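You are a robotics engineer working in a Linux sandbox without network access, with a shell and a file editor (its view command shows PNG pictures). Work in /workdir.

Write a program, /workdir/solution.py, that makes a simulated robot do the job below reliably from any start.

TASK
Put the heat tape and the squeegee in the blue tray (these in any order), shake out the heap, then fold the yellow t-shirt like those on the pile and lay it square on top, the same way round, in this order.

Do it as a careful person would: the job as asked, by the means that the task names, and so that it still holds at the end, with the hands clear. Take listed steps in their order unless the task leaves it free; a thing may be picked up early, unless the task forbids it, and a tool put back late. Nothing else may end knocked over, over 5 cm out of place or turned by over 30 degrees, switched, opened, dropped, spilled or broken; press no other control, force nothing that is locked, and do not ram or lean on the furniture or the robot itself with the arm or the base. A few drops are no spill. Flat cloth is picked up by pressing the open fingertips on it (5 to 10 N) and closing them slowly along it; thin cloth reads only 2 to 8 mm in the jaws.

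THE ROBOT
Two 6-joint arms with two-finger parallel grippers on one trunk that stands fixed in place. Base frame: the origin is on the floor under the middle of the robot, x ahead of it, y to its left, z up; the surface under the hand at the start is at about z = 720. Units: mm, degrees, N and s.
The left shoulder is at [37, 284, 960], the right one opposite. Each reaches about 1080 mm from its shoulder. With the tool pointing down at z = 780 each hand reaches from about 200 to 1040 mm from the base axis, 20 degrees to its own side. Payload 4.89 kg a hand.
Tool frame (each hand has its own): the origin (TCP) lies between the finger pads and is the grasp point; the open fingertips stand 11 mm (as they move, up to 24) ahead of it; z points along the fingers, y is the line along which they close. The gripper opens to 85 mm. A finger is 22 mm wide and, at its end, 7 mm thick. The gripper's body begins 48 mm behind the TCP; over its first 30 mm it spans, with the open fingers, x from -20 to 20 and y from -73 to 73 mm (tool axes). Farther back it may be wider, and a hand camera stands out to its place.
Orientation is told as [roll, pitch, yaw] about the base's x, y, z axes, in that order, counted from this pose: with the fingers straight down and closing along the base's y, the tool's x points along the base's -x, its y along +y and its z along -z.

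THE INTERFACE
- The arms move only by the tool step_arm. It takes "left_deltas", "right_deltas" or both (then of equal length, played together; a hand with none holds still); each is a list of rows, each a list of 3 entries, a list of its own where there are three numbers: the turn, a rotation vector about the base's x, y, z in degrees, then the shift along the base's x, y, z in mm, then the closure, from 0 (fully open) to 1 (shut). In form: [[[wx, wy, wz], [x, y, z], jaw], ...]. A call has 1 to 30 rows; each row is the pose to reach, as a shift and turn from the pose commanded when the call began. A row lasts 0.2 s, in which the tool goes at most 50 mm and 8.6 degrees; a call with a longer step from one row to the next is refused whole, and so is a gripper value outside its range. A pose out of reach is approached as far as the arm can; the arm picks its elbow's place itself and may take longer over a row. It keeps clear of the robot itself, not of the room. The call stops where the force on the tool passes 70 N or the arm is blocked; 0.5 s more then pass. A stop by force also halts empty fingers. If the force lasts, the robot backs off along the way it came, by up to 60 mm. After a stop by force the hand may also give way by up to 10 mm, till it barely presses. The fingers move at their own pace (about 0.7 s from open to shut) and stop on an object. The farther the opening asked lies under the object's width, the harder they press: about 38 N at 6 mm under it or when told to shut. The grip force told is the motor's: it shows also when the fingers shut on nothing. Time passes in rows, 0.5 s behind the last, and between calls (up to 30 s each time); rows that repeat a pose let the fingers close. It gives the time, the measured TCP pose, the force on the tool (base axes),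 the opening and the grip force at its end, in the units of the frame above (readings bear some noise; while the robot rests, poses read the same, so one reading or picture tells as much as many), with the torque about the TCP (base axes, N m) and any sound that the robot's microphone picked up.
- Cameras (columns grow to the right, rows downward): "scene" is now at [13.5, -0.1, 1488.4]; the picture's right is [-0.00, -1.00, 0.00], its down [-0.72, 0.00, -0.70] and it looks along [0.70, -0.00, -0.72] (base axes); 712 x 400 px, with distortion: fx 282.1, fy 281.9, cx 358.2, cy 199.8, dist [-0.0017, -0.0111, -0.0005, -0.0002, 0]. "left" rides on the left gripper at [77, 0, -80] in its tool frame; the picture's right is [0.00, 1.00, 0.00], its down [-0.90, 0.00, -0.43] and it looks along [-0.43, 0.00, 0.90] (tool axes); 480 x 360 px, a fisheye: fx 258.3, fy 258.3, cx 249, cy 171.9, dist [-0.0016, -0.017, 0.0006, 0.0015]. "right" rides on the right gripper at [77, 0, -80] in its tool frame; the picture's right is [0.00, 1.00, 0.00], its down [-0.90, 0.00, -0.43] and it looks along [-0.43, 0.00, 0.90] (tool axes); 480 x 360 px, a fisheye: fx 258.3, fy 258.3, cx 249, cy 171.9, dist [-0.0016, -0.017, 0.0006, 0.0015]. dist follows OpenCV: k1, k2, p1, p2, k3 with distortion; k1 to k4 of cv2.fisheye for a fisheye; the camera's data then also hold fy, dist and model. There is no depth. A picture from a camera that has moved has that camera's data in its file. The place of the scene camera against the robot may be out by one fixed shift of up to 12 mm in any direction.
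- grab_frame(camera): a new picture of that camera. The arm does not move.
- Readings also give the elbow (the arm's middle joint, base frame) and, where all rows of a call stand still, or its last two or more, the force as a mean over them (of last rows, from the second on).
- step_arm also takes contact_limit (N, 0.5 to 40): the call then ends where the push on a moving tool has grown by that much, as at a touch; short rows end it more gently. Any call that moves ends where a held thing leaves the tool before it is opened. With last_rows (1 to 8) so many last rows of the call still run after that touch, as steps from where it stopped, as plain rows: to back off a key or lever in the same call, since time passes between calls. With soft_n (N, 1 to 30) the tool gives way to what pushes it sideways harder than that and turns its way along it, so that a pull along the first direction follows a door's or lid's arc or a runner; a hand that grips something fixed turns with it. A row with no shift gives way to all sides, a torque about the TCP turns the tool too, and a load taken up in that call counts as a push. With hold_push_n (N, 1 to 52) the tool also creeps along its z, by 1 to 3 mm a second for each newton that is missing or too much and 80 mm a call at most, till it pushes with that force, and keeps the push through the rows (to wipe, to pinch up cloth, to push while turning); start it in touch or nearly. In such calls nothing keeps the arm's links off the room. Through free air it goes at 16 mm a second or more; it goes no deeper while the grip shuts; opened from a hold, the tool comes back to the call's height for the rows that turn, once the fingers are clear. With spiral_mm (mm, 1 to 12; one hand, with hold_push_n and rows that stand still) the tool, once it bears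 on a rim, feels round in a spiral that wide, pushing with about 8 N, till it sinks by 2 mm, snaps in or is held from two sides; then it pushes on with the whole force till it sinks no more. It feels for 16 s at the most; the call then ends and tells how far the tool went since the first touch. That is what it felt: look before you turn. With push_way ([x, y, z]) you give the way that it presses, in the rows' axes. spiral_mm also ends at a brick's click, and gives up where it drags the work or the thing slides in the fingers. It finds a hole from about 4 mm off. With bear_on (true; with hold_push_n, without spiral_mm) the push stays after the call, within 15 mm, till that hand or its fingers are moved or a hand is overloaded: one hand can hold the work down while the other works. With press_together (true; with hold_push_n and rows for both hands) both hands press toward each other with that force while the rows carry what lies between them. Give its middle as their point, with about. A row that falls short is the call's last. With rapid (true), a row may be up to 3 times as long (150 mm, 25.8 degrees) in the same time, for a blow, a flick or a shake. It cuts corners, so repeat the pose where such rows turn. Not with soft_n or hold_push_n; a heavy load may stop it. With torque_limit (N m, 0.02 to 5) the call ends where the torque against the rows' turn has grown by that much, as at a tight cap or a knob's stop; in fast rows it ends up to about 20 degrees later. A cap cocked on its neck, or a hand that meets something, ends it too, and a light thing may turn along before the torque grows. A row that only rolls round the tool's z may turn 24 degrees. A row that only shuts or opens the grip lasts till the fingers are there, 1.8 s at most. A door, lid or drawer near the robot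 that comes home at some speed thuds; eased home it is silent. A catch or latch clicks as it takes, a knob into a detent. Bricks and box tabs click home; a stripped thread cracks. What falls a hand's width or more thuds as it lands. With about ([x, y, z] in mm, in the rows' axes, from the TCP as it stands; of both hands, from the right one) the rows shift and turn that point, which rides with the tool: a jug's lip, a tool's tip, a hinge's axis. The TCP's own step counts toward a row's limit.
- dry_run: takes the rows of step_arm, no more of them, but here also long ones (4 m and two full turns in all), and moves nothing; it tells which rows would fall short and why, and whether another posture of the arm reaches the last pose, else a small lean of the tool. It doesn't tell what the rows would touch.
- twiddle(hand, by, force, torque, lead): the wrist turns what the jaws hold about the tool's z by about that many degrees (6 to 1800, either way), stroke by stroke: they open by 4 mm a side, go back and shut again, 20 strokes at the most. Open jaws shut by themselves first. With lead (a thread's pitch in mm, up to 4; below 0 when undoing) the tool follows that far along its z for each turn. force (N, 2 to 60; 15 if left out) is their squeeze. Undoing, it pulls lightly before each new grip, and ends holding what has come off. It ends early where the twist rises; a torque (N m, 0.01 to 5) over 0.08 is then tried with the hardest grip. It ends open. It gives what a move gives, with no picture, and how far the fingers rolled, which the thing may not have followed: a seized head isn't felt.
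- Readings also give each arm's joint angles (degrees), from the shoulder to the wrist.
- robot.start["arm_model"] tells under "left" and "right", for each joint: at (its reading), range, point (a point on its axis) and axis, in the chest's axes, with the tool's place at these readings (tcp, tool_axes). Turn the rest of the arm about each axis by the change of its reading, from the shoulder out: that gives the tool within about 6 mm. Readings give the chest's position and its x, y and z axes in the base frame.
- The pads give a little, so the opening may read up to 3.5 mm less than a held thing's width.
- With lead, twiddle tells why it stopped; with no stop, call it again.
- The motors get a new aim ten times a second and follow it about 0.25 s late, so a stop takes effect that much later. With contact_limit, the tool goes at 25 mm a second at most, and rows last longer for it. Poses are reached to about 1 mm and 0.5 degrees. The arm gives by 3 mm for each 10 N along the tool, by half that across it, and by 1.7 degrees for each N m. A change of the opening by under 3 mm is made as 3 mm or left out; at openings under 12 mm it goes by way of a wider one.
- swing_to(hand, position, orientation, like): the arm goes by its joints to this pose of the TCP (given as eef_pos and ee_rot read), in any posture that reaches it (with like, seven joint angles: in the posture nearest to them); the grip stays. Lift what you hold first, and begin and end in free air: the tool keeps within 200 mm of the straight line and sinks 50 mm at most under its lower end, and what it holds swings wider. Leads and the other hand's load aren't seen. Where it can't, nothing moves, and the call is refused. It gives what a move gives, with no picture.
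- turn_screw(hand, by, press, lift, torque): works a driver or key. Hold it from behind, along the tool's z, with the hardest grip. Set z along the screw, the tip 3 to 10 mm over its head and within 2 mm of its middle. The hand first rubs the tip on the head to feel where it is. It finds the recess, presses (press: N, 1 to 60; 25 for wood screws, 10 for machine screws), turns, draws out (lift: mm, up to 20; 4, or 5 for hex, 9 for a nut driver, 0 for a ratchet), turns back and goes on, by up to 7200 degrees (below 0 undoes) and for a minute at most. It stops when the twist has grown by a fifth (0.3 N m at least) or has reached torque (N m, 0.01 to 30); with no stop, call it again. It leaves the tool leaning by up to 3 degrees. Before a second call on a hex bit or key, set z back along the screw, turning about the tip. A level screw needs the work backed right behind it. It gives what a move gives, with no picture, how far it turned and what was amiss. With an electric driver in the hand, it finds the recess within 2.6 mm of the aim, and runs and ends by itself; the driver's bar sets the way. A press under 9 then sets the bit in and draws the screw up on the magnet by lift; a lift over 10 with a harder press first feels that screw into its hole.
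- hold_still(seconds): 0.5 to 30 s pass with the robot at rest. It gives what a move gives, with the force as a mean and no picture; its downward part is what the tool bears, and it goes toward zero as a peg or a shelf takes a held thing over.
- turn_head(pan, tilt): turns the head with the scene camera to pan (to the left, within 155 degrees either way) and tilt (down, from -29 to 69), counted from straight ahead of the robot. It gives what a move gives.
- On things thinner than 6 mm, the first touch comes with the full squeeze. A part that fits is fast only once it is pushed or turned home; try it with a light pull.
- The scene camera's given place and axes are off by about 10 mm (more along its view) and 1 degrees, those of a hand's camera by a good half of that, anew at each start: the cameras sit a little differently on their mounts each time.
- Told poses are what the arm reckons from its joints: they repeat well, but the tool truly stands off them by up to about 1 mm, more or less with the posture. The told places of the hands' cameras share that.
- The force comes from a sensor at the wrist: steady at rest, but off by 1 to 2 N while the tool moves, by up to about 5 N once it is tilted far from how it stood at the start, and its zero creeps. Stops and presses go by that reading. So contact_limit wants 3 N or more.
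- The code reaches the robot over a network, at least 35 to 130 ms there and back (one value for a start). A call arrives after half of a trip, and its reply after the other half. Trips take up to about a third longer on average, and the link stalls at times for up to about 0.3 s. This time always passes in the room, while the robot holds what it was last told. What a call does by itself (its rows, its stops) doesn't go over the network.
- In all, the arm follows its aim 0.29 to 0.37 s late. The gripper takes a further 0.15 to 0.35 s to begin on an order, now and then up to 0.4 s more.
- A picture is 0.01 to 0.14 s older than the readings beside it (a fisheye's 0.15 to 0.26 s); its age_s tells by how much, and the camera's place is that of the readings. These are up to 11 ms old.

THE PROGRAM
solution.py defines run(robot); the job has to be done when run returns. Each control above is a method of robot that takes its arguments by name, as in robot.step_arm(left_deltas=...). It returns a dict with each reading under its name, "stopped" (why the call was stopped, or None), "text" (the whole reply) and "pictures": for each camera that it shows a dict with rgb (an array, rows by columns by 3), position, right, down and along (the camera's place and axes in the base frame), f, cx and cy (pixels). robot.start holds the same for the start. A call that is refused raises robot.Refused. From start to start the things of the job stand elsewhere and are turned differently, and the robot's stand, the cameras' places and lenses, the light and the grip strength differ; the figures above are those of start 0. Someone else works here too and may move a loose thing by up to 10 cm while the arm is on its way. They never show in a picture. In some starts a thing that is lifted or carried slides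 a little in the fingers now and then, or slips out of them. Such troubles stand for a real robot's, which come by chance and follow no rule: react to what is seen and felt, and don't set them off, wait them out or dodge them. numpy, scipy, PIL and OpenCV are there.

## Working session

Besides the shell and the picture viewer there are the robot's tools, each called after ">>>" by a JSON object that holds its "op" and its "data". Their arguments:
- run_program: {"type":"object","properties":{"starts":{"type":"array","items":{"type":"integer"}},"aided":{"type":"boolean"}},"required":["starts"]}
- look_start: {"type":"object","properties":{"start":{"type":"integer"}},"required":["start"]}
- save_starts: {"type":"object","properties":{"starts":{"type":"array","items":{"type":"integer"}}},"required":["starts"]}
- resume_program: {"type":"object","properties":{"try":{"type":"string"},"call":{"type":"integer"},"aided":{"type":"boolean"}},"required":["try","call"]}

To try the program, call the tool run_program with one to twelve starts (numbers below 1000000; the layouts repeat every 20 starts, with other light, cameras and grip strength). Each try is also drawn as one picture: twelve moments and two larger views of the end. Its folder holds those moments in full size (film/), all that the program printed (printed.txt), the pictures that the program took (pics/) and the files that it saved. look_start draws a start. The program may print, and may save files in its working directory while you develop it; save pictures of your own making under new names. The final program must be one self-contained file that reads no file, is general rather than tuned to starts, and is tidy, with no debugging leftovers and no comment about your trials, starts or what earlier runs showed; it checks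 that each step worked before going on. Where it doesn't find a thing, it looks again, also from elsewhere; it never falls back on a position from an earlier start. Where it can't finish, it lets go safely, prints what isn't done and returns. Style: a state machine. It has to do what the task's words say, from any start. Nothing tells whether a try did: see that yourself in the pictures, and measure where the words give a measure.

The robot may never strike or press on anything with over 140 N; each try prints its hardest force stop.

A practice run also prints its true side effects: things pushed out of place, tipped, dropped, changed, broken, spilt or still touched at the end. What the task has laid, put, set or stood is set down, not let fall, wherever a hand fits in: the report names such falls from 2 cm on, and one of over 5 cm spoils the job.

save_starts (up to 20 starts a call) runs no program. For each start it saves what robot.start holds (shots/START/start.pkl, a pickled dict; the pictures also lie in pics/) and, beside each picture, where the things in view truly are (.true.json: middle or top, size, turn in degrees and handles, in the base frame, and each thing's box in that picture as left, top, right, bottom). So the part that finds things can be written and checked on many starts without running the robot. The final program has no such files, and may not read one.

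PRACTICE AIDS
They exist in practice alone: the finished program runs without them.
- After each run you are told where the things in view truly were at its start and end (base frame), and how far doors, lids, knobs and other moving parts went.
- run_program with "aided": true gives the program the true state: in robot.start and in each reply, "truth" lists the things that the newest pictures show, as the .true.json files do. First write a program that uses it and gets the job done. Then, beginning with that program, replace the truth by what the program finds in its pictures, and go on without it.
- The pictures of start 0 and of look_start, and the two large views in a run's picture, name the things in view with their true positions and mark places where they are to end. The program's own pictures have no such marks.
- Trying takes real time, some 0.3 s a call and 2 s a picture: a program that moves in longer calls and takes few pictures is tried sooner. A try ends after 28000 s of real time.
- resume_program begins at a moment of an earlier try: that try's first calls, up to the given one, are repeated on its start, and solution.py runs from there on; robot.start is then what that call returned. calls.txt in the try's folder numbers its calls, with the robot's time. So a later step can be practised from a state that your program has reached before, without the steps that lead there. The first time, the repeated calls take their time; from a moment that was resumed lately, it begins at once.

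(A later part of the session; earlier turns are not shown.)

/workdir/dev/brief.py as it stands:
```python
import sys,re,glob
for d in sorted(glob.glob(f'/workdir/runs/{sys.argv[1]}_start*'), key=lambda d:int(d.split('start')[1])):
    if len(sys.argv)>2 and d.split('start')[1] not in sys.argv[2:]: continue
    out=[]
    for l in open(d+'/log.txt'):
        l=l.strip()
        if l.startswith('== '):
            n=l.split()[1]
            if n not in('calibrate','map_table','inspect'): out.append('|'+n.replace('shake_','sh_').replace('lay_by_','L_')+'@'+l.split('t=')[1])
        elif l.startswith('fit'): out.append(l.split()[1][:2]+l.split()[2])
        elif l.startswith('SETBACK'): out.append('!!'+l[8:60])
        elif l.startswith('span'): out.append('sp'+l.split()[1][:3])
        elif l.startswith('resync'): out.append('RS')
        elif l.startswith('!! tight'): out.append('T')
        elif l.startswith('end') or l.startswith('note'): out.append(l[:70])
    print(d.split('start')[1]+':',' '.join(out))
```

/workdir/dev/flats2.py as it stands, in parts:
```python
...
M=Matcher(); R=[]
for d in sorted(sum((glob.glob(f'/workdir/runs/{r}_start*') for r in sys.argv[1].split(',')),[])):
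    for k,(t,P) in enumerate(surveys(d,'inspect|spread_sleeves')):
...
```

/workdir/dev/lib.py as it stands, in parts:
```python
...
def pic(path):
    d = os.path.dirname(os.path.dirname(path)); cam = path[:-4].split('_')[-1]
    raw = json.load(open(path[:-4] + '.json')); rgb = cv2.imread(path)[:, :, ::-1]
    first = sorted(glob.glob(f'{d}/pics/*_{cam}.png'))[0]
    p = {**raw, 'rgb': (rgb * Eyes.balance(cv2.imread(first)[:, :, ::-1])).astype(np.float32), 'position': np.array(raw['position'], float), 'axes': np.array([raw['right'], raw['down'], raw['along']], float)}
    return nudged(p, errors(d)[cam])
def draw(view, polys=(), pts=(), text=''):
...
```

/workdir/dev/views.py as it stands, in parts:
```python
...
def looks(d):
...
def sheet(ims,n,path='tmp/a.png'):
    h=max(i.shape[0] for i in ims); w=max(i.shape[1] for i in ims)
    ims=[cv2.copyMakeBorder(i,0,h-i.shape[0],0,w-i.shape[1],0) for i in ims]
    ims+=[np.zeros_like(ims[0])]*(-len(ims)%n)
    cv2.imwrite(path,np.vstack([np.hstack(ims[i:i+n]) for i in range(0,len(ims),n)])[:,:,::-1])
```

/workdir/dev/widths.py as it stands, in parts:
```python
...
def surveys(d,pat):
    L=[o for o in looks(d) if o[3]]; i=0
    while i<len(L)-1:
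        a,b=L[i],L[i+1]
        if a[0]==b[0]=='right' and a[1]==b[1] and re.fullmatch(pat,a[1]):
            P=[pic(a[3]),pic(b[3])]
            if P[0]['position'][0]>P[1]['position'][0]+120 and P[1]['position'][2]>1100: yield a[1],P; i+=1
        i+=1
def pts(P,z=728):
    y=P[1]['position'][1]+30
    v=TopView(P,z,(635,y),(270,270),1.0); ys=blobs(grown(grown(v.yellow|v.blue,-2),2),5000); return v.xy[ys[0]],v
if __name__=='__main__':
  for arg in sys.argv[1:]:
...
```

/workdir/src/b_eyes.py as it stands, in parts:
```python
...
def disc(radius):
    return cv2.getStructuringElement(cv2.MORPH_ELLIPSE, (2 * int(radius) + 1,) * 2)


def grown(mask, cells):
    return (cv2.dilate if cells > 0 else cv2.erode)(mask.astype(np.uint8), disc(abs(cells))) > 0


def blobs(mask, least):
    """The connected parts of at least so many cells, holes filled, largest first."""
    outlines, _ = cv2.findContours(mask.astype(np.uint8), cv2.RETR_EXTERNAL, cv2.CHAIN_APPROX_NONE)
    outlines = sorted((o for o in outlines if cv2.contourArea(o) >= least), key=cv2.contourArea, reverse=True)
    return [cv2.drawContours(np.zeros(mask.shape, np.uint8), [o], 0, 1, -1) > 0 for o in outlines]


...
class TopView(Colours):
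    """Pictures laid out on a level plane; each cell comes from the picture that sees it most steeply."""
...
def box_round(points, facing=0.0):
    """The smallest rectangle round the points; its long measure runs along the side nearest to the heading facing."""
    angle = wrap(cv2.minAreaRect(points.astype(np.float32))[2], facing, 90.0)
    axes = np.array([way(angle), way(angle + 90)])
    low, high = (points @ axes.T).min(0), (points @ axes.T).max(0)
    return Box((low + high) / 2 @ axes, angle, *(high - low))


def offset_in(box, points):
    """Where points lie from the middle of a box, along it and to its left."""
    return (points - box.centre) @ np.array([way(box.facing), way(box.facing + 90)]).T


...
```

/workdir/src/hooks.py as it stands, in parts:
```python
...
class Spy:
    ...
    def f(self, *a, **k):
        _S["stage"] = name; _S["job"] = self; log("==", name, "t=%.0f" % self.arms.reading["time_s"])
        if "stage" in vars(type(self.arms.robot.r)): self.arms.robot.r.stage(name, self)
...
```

View /workdir/tmp/a.png

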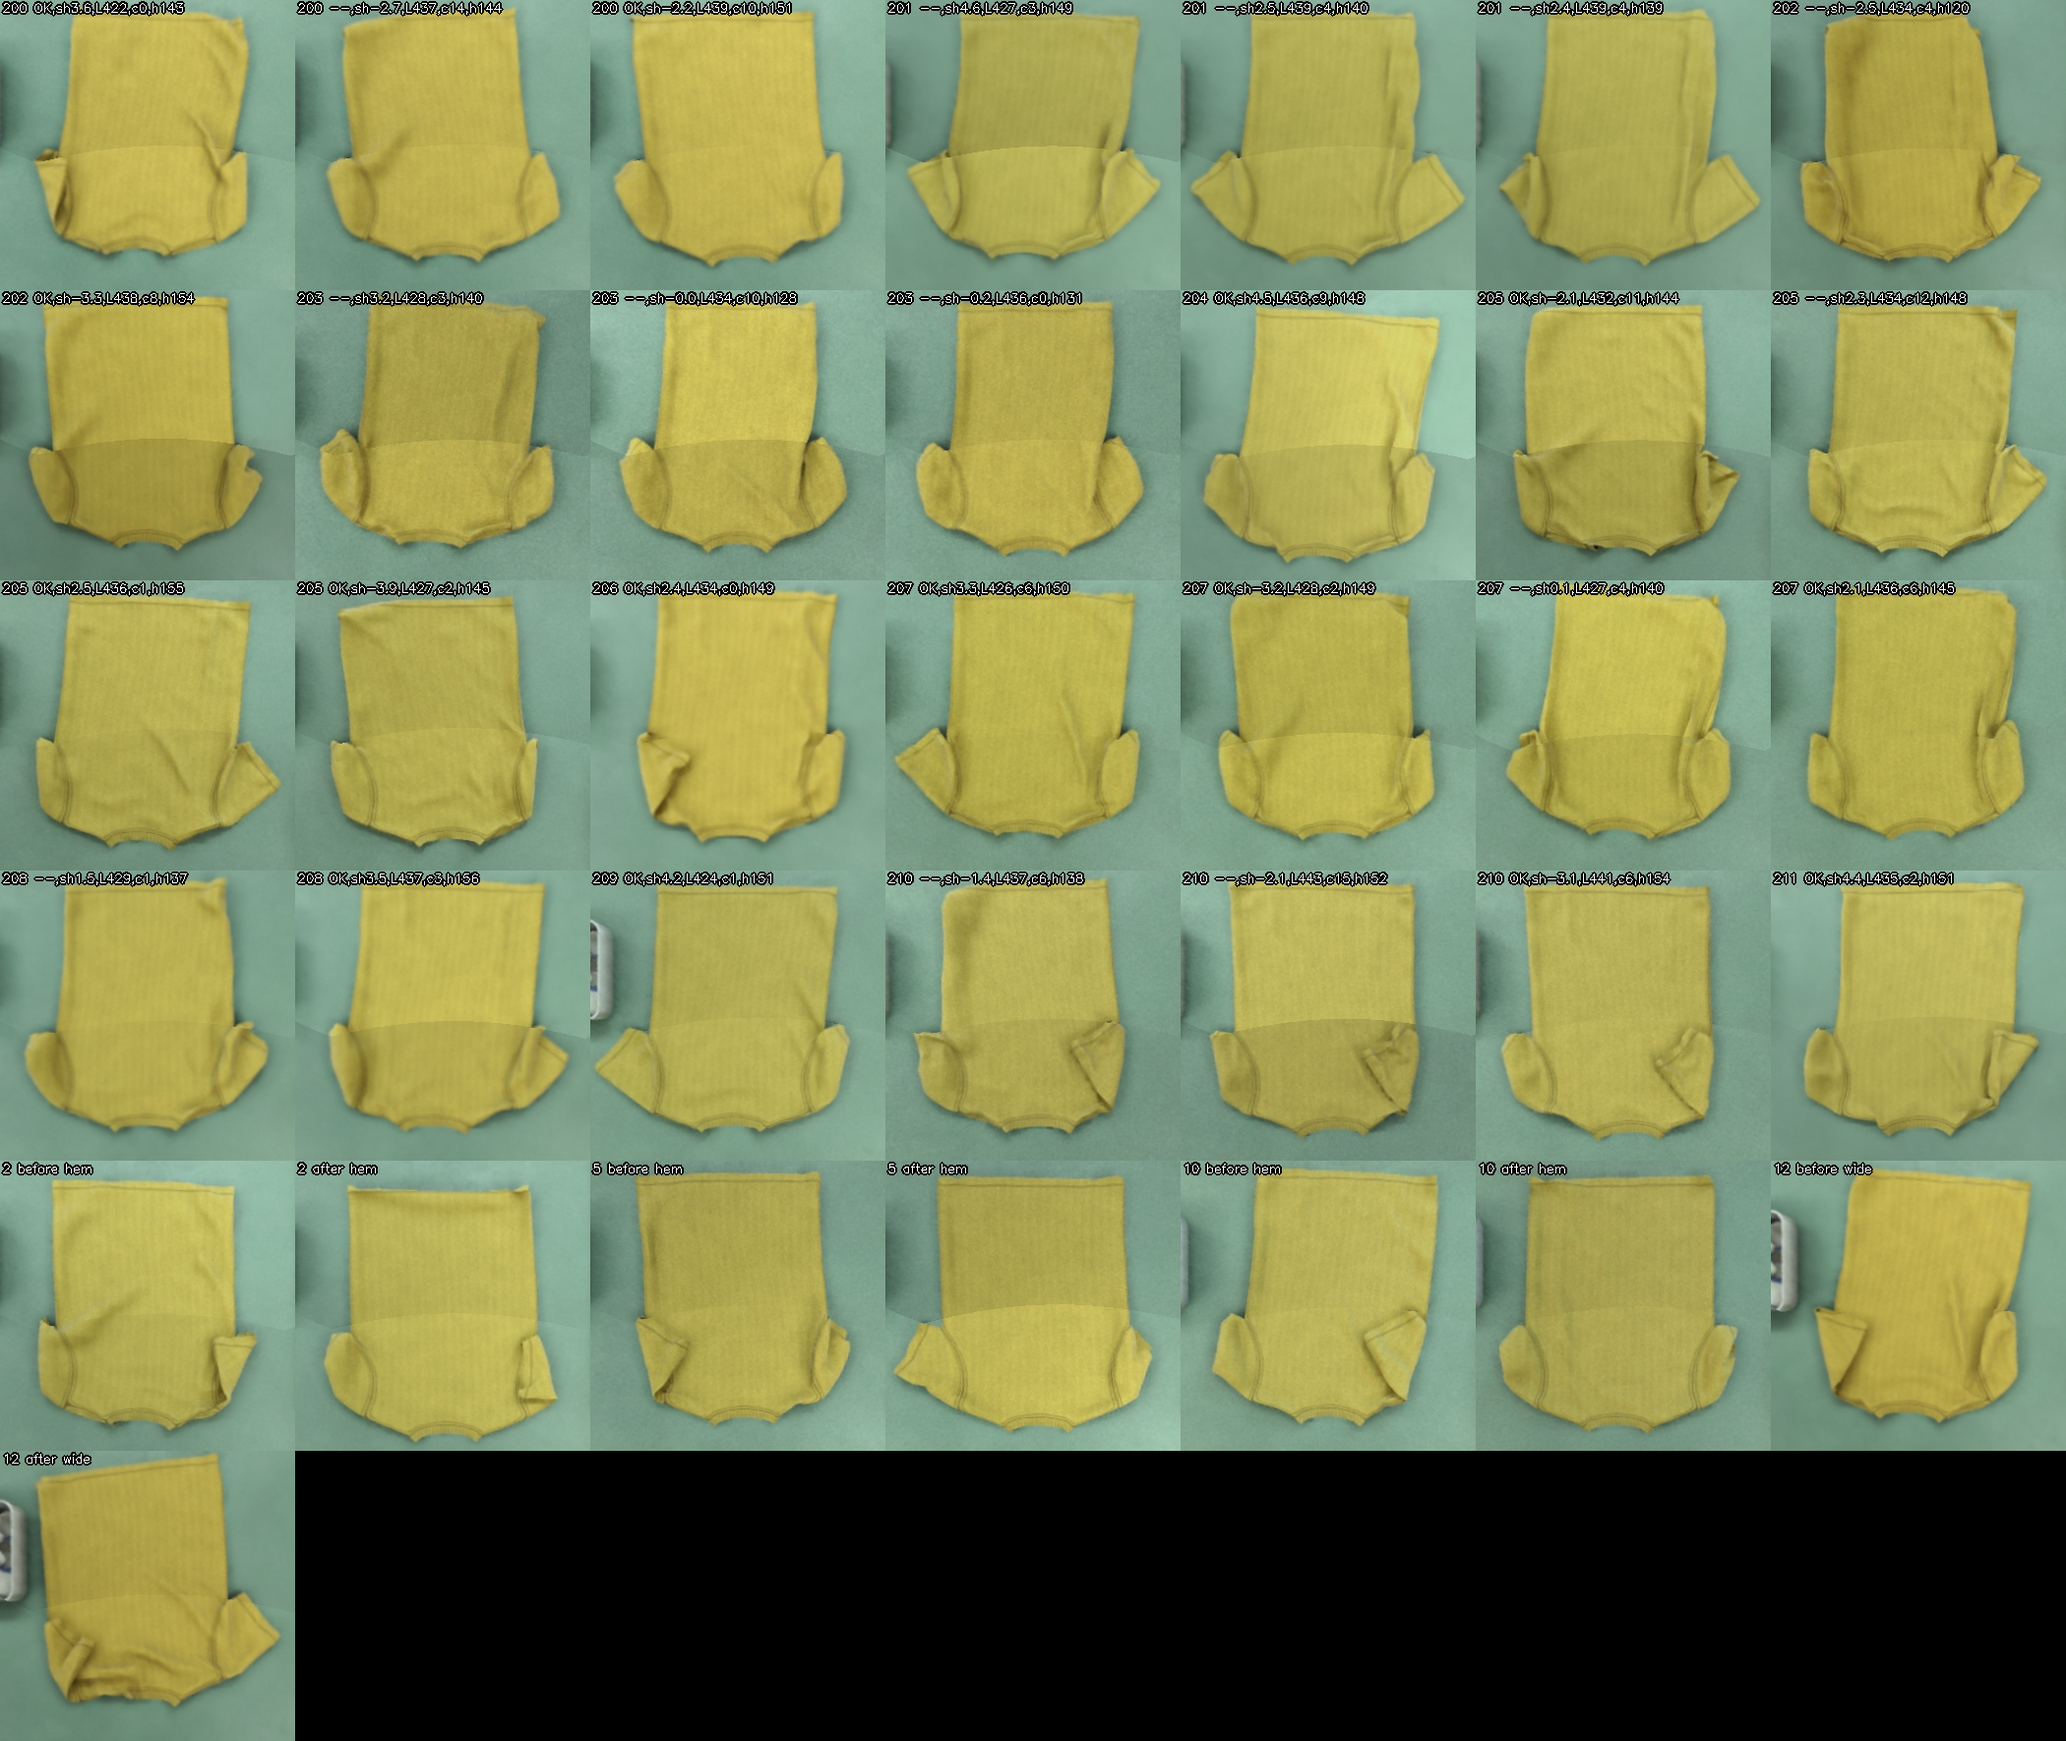

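```bash
cd /workdir/runs && grep -n "found heat\|found tray\|#7[3-6] \|#10[4-6] \|#13[3-9] " 018_start205/log.txt | cut -c1-150 | head -20; grep "step_arm" 018_start205/calls.txt | sed -n '1p' | cut -c1-200; sed -n '73,75p' 018_start205/calls.txt | cut -c1-300; cd ../dev; cat fits.py; python3 brief.py 018 200 201 202 205 210 211 | cut -c1-900
```

```text
36:   found tray ([842.4, -361.1] 86.5 169.1 85.6) ()
43:   found heat tape ([745.0, -295.5] 0.0 54.0 54.0) ()
72:   found tray ([842.6, -360.5] 86.6 169.9 86.3) ()
79:   found heat tape ([761.0, -321.6] 0.0 54.0 54.0) ()
85:#73 look right stow
87:#74 t=88.3 dt=3.5 rows=13 real=5 r[761, -322, 785] F[0.2, -0.3, -0.3] w74.5 
88:#75 t=90.0 dt=1.7 rows=11 real=4 r[761, -322, 774] F[-0.7, -0.1, 1.3] w74.5 stopped in row 5 (right hand): the force on the tool changed by as much
91:#76 t=91.4 dt=1.4 rows=3 real=2 l[450, 450, 1050] F[-0.3, -0.7, -0.1] w85.3 
108:   found tray ([842.6, -360.7] 86.6 169.6 86.3) ()
115:   found heat tape ([761.5, -320.8] 0.0 54.0 54.0) ()
123:#104 t=124.7 dt=3.7 rows=13 real=5 r[762, -320, 785] F[-0.3, 0.0, 0.2] w74.5 
124:#105 t=126.2 dt=1.5 rows=11 real=3 r[761, -320, 773] F[-0.1, 0.7, 0.5] w74.5 stopped in row 5 (right hand): the force on the tool changed by as mu
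125:#106 t=128.8 dt=2.6 rows=6 real=4 r[761, -320, 783] F[-0.1, 0.2, -0.7] w45.1 
145:   found tray ([843.4, -360.6] 86.7 169.8 86.2) ()
152:   found heat tape ([761.5, -321.6] 0.0 54.0 54.0) ()
157:#133 t=162.8 dt=2.4 rows=6 real=3 r[768, -403, 890] F[-0.3, 0.1, -0.2] w85.3 
158:#134 look right stow
160:#135 t=164.6 dt=1.8 rows=5 real=3 r[761, -322, 786] F[-0.1, -0.2, 0.2] w74.5 
161:#136 t=167.3 dt=2.7 rows=11 real=5 r[762, -322, 743] F[-0.1, 0.0, 1.7] w74.5 stopped in row 11 (right hand): the force on the tool changed by as m
162:#137 t=169.9 dt=2.6 rows=6 real=5 r[761, -321, 753] F[0.0, -0.2, -0.5] w53.2 
1 2.9 s step_arm
73 84.9 s grab_frame
74 88.3 s step_arm
75 90.0 s step_arm
from lib import *
run, starts = sys.argv[1], sys.argv[2].split(',')
ims=[]
for s in starts:
    d=f'/workdir/runs/{run}_start{s}'; L=[o for o in looks(d)]; lines=open(d+'/log.txt').read().split('\n'); k=-1; fl=None
    for i,l in enumerate(lines):
        if re.match(r'#\d+ look',l): k+=1
        if l.startswith('   fit fold') and L[k][1]=='inspect':
            v=[float(x) for x in re.findall(r'-?\d+\.?\d*',l)]; lie=Lie(*v[1:6])
            nxt=[x for x in lines[i:] if x.startswith('==')][:1]
            if len(sys.argv)>3 and nxt and not re.search(sys.argv[3],nxt[0]): continue
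            view=TopView([pic(L[k-1][3]),pic(L[k][3])],724,(630,40),(260,320),2.0)
            pts=list(zip(L[k][2],'HHSSN')) if L[k][2] is not None else []
            ims.append(draw(view,lie.parts(),pts+[(lie.place((50,115*q)),'o') for q in(1,-1)],f'{s} {v[0]} '+(nxt[0][3:] if nxt else '')))
sheet(ims,6,'/workdir/tmp/a.png'); print(len(ims))
200: |stow@30 |stow@63 |stow@99 |take_heap@126 |sh_and_pass@132 |L_ends@160 sp493 fl2.62 fo0.07 |sh_by_corner@202 |L_ends@212 sp493 fl2.47 fo0.24 |sh_by_corner@254 |L_ends@268 sp528 fl2.45 fo0.16 |L_shoulders@312 fl0.31 note SMOOTH:191/184,sh3.6,L422,c0,h143 |fold_side@344 |fold_side@365 |fold_half@388 !!the folded shirt measures 212 by 208 mm |recover@416 |take_heap@432 |sh_and_pass@458 |L_ends@485 sp482 !!the left hand holds no cloth |recover@510 |L_ends@512 sp484 fl4.85 fo0.68 |sh_by_corner@553 |L_ends@570 sp423 fl1.47 fo0.49 |sh_by_corner@612 |L_ends@625 sp484 fl1.12 fo0.13 |sh_by_corner@662 |L_ends@673 sp490 fl1.06 fo0.15 |sh_by_corner@717 |L_ends@734 sp511 fl0.97 fo0.14 |sh_by_corner@780 |L_ends@794 sp529 fl2.14 fo0.11 |sh_by_corner@832 |L_ends@841 T !!the arms were stopped: a pose is out of reach |recover@843 T |L_ends@845 !!the arms were stopped: stopped in row 15 (left hand) |re
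201: |stow@30 |stow@65 |stow@103 |take_heap@132 |sh_and_pass@142 |L_ends@165 sp498 fl2.83 fo0.13 |sh_by_corner@208 |L_ends@222 sp502 fl2.98 fo0.21 |sh_by_corner@261 |L_ends@270 sp506 fl3.08 fo0.33 |sh_by_corner@314 |L_ends@324 sp529 fl1.82 fo0.21 |L_shoulders@367 fl0.17 note rough:217/218,sh4.6,L427,c3,h149 |L_shoulders@396 fl0.06 note rough:225/245,sh2.5,L439,c4,h140 |L_shoulders@425 fl0.09 note rough:209/239,sh2.4,L439,c4,h139 |fold_side@454 |fold_side@478 |fold_half@502 |stack@526 |check_stack@559 end 581.8
202: |stow@31 |stow@66 |stow@102 |take_heap@130 |sh_and_pass@135 |L_ends@163 sp502 fl2.56 fo0.11 |sh_by_corner@206 |L_ends@218 sp500 fl1.13 fo0.14 |sh_by_corner@260 |L_ends@275 sp506 fl1.20 fo0.16 |sh_by_corner@318 |L_ends@328 sp529 fl1.79 fo0.10 |L_shoulders@371 fl0.21 note rough:192/221,sh-2.5,L434,c4,h120 |L_shoulders@402 fl0.21 note SMOOTH:203/196,sh-3.3,L438,c8,h154 |fold_side@432 |fold_side@455 |fold_half@476 |stack@502 |check_stack@528 end 551.4
205: |stow@30 !!something is in the way of the fingers at the heat t |recover@52 |stow@66 !!something is in the way of the fingers at the heat t |recover@90 |stow@102 !!the heat tape is not between the fingers |recover@129 |stow@141 |stow@178 |stow@214 |take_heap@242 |sh_and_pass@248 |L_ends@270 sp495 fl0.85 fo0.14 |sh_by_corner@309 |L_ends@328 sp501 fl0.84 fo0.14 |sh_by_corner@366 |L_ends@376 sp513 fl2.65 fo0.15 |sh_by_corner@418 |L_ends@432 sp497 fl1.05 fo0.15 |sh_by_corner@472 |L_ends@482 sp529 fl1.72 fo0.17 |L_shoulders@545 fl0.25 note SMOOTH:187/201,sh-2.1,L432,c11,h144 |fold_side@575 |fold_side@598 |fold_half@623 !!the folded shirt measures 216 by 206 mm |recover@653 |take_heap@670 |sh_and_pass@698 |L_ends@721 sp527 fl2.06 fo0.13 |L_shoulders@759 fl0.14 note rough:195/217,sh2.3,L434,c12,h148 |L_shoulders@790 fl0.13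 note SMOOTH:190/235,sh2.5,L436,c1,h155 |fold_side@819 |fold_side@84
210: |stow@30 |stow@65 |stow@102 |take_heap@131 |sh_and_pass@140 |L_ends@168 sp419 fl2.39 fo0.19 |sh_by_corner@211 |L_ends@224 sp437 fl2.51 fo0.34 |sh_by_corner@268 |L_ends@282 sp432 fl0.88 fo0.16 |sh_by_corner@319 |L_ends@328 sp529 fl2.06 fo0.08 |sh_by_corner@367 |L_ends@376 T !!the arms were stopped: a pose is out of reach |recover@379 T |L_ends@381 sp487 fl1.71 fo0.12 |L_shoulders@420 fl0.32 note rough:206/155,sh-1.4,L437,c6,h138 |L_shoulders@449 fl0.32 note rough:192/167,sh-2.1,L443,c15,h152 |L_shoulders@478 fl0.31 note SMOOTH:207/159,sh-3.1,L441,c6,h154 |fold_side@507 |fold_side@529 |fold_half@549 |stack@578 |check_stack@603 end 626.1
211: |stow@30 |stow@66 |stow@104 |take_heap@133 |sh_and_pass@143 |L_ends@168 sp405 fl4.65 fo0.28 |sh_by_corner@213 |L_ends@228 sp403 fl5.17 fo0.79 |sh_by_corner@272 |L_ends@286 sp427 fl4.03 fo0.30 |sh_by_corner@328 |L_ends@338 sp526 fl1.95 fo0.09 |sh_by_corner@384 |L_ends@395 sp466 fl1.88 fo0.10 |L_shoulders@434 fl0.29 note SMOOTH:207/195,sh4.4,L435,c2,h151 |fold_side@465 |fold_side@487 |fold_half@513 |stack@541 |check_stack@567 end 589.8
```

```bash
cd /workdir/dev && sed -i 's/sheet(ims,6/sheet(ims,7/; s/(260,320),2.0)/(250,320),2.2)/' fits.py && python3 fits.py 018 200,201,202,205,210,211
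```

```text
36
```

View /workdir/tmp/a.png

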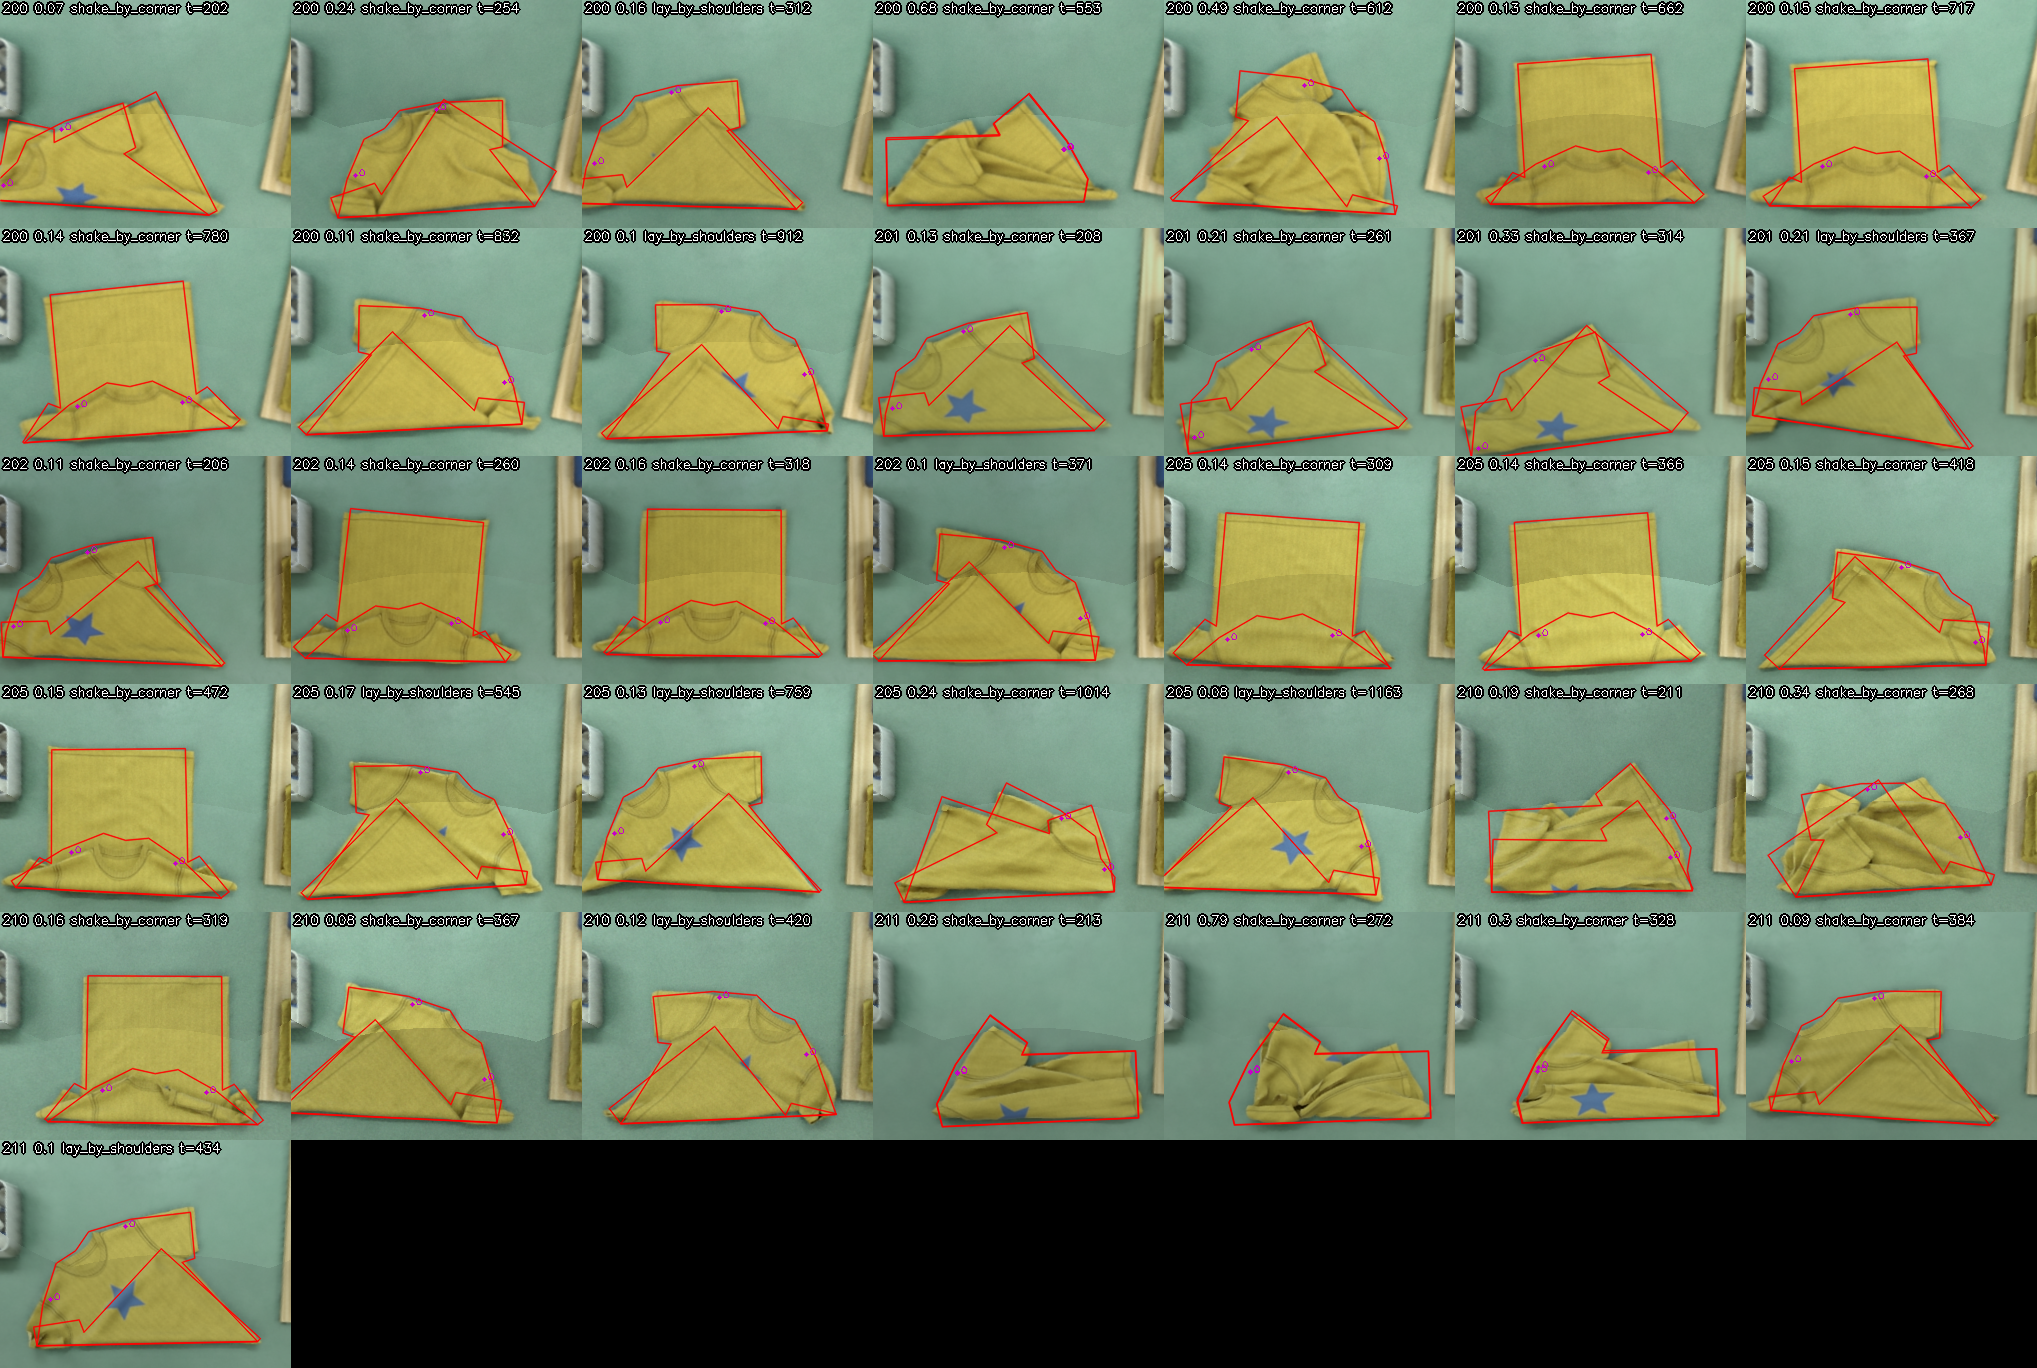

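```bash
cd /workdir/dev && cat > crease.py <<'EOF'
from widths import *
def sticking_out(points):
    box=box_round(points); along,aside=offset_in(box,points).T
    marks=np.linspace(-0.42,0.36,24)*box.long
    edges=np.array([[(side*aside[np.abs(along-m)<3]).max(initial=0) for m in marks] for side in(1,-1)])
    return (edges.max(1)-np.median(edges,1)).max(), np.median(edges,1).sum()
def creases(v,box):
    light=cv2.GaussianBlur(v.rgb[...,:2].sum(-1),(0,0),1.0)
    star=grown(v.blue,4); light=np.where(star,np.percentile(light[v.yellow],90),light).astype(np.float32)
    dark=cv2.morphologyEx(light,cv2.MORPH_BLACKHAT,disc(7))/(light+20)
    o=offset_in(box,v.xy); m=(np.abs(o[...,1])<box.wide/2-14)&(o[...,0]<box.long/2-75)&(o[...,0]>-box.long/2+16)&~grown(star,5)
    return dark,m
if __name__=='__main__':
  ims=[]
  for d in sorted(sum((glob.glob(f'/workdir/runs/{r}_start*') for r in sys.argv[1].split(',')),[])):
    L=[o for o in looks(d) if o[3]]; name=d.split('/')[-1].replace('start','')
    pk=['%.0f(%.0f)'%sticking_out(pts(P,728)[0]) for t,P in surveys(d,'fold_half')]
    res=[]
    for i,o in enumerate(L):
        if o[1]=='check_stack' and (i+1==len(L) or L[i+1][1]!='check_stack') and L[i-3][1]=='check_stack' and L[i-4][1]=='check_stack':
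            b=pic(o[3])
            if b['position'][1]>-200: continue
            v=TopView([b],785,b['position'][:2]+(25,0),(150,140),1.0); part=blobs(grown(grown(v.yellow|v.blue,-3),3),20000)[0]; box=box_round(v.xy[part]); dark,m=creases(v,box)
            res.append('%d/%d'%((dark[m]>0.06).sum(),(dark[m]>0.1).sum())+' s%.0f'%sticking_out(v.xy[part])[0])
            im=draw(v,text=name+' '+res[-1]); im[(m&(dark>0.06))[::-1,::-1]]=(255,0,0); ims.append(im)
    if pk: print(name,'packet',*pk,'| stack',*res)
  sheet(ims,8,'/workdir/tmp/a.png')
EOF
python3 crease.py 014,015,018
```

```text
014_10 packet 1(185) | stack
014_2 packet 2(185) | stack
014_5 packet 3(175) | stack
015_1 packet 9(180) | stack 702/347 s10
015_11 packet 1(181) | stack
015_12 packet 5(181) | stack 430/140 s5
015_15 packet 6(182) | stack 1392/896 s10
015_3 packet 4(172) | stack 4/0 s4
015_7 packet 3(174) | stack 121/44 s7
015_8 packet 3(175) | stack 206/0 s5
018_200 packet 7(195) 6(183) | stack 0/0 s2
018_201 packet 2(192) | stack 1/0 s2
018_202 packet 2(189) | stack 163/0 s4
018_203 packet 3(189) | stack 957/441 s4
018_204 packet 4(179) | stack 43/0 s5
018_205 packet 4(192) 6(185) 13(173) | stack 967/485 s11 1411/619 s9
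018_206 packet 6(179) | stack 90/0 s3
018_207 packet 5(183) 4(178) 2(184) | stack 28/0 s4 19/0 s5 17/0 s2
018_208 packet 6(181) | stack 452/15 s2
018_209 packet 2(182) | stack 302/78 s4
018_210 packet 3(179) | stack 179/0 s6
018_211 packet 2(178) | stack 72/0 s1
```

View /workdir/tmp/a.png

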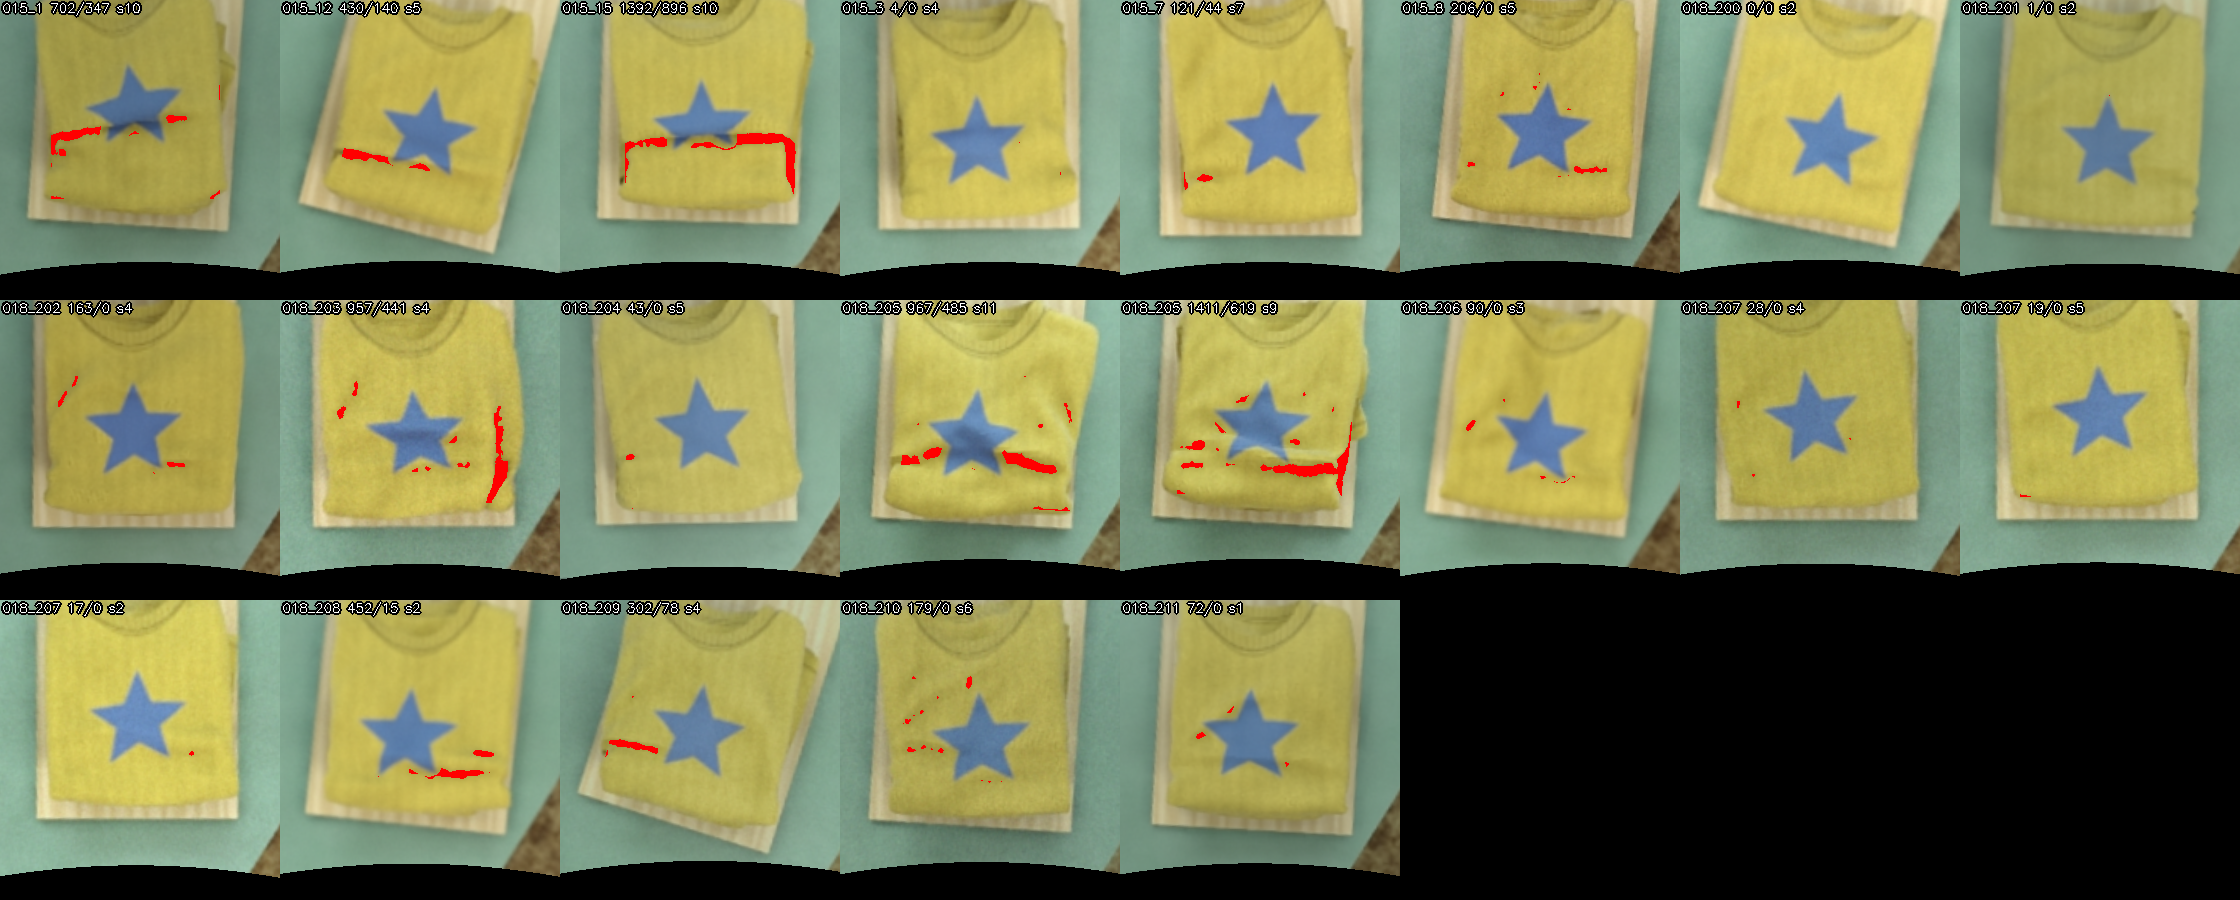

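```bash
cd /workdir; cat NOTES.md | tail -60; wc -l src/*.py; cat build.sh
```

```text
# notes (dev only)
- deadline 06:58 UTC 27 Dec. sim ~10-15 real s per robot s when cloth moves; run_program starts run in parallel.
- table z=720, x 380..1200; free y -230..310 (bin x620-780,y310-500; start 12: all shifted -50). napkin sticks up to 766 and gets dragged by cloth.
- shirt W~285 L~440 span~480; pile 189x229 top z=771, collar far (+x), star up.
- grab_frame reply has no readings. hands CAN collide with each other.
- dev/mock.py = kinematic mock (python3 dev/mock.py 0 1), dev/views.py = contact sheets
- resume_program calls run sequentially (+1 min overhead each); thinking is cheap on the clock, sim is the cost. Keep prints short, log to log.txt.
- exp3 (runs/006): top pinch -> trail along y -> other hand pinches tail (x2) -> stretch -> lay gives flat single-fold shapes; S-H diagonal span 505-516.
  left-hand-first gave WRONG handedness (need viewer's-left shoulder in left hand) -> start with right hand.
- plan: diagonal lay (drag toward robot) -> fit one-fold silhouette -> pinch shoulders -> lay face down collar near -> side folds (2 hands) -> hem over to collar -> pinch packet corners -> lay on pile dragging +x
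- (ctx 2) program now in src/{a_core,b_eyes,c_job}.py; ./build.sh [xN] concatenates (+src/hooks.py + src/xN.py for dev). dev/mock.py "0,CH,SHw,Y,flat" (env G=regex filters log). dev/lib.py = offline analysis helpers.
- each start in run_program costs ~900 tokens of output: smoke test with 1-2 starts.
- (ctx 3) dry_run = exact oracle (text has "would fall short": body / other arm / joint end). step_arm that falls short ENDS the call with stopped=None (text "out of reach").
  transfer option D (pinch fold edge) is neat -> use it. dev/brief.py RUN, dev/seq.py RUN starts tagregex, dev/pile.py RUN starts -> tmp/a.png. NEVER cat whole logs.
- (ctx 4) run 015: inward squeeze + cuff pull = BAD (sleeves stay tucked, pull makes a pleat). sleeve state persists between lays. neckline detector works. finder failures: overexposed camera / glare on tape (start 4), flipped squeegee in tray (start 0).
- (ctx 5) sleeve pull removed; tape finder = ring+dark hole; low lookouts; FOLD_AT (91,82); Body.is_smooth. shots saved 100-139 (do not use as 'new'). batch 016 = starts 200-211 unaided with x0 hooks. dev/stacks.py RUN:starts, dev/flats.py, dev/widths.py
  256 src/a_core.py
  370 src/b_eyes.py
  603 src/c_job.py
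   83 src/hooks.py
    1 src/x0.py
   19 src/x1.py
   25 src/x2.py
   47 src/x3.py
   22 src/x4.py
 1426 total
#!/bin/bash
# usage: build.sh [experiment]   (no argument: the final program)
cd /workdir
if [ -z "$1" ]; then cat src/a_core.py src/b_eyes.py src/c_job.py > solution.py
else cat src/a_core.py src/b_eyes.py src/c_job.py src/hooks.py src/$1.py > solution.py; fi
```

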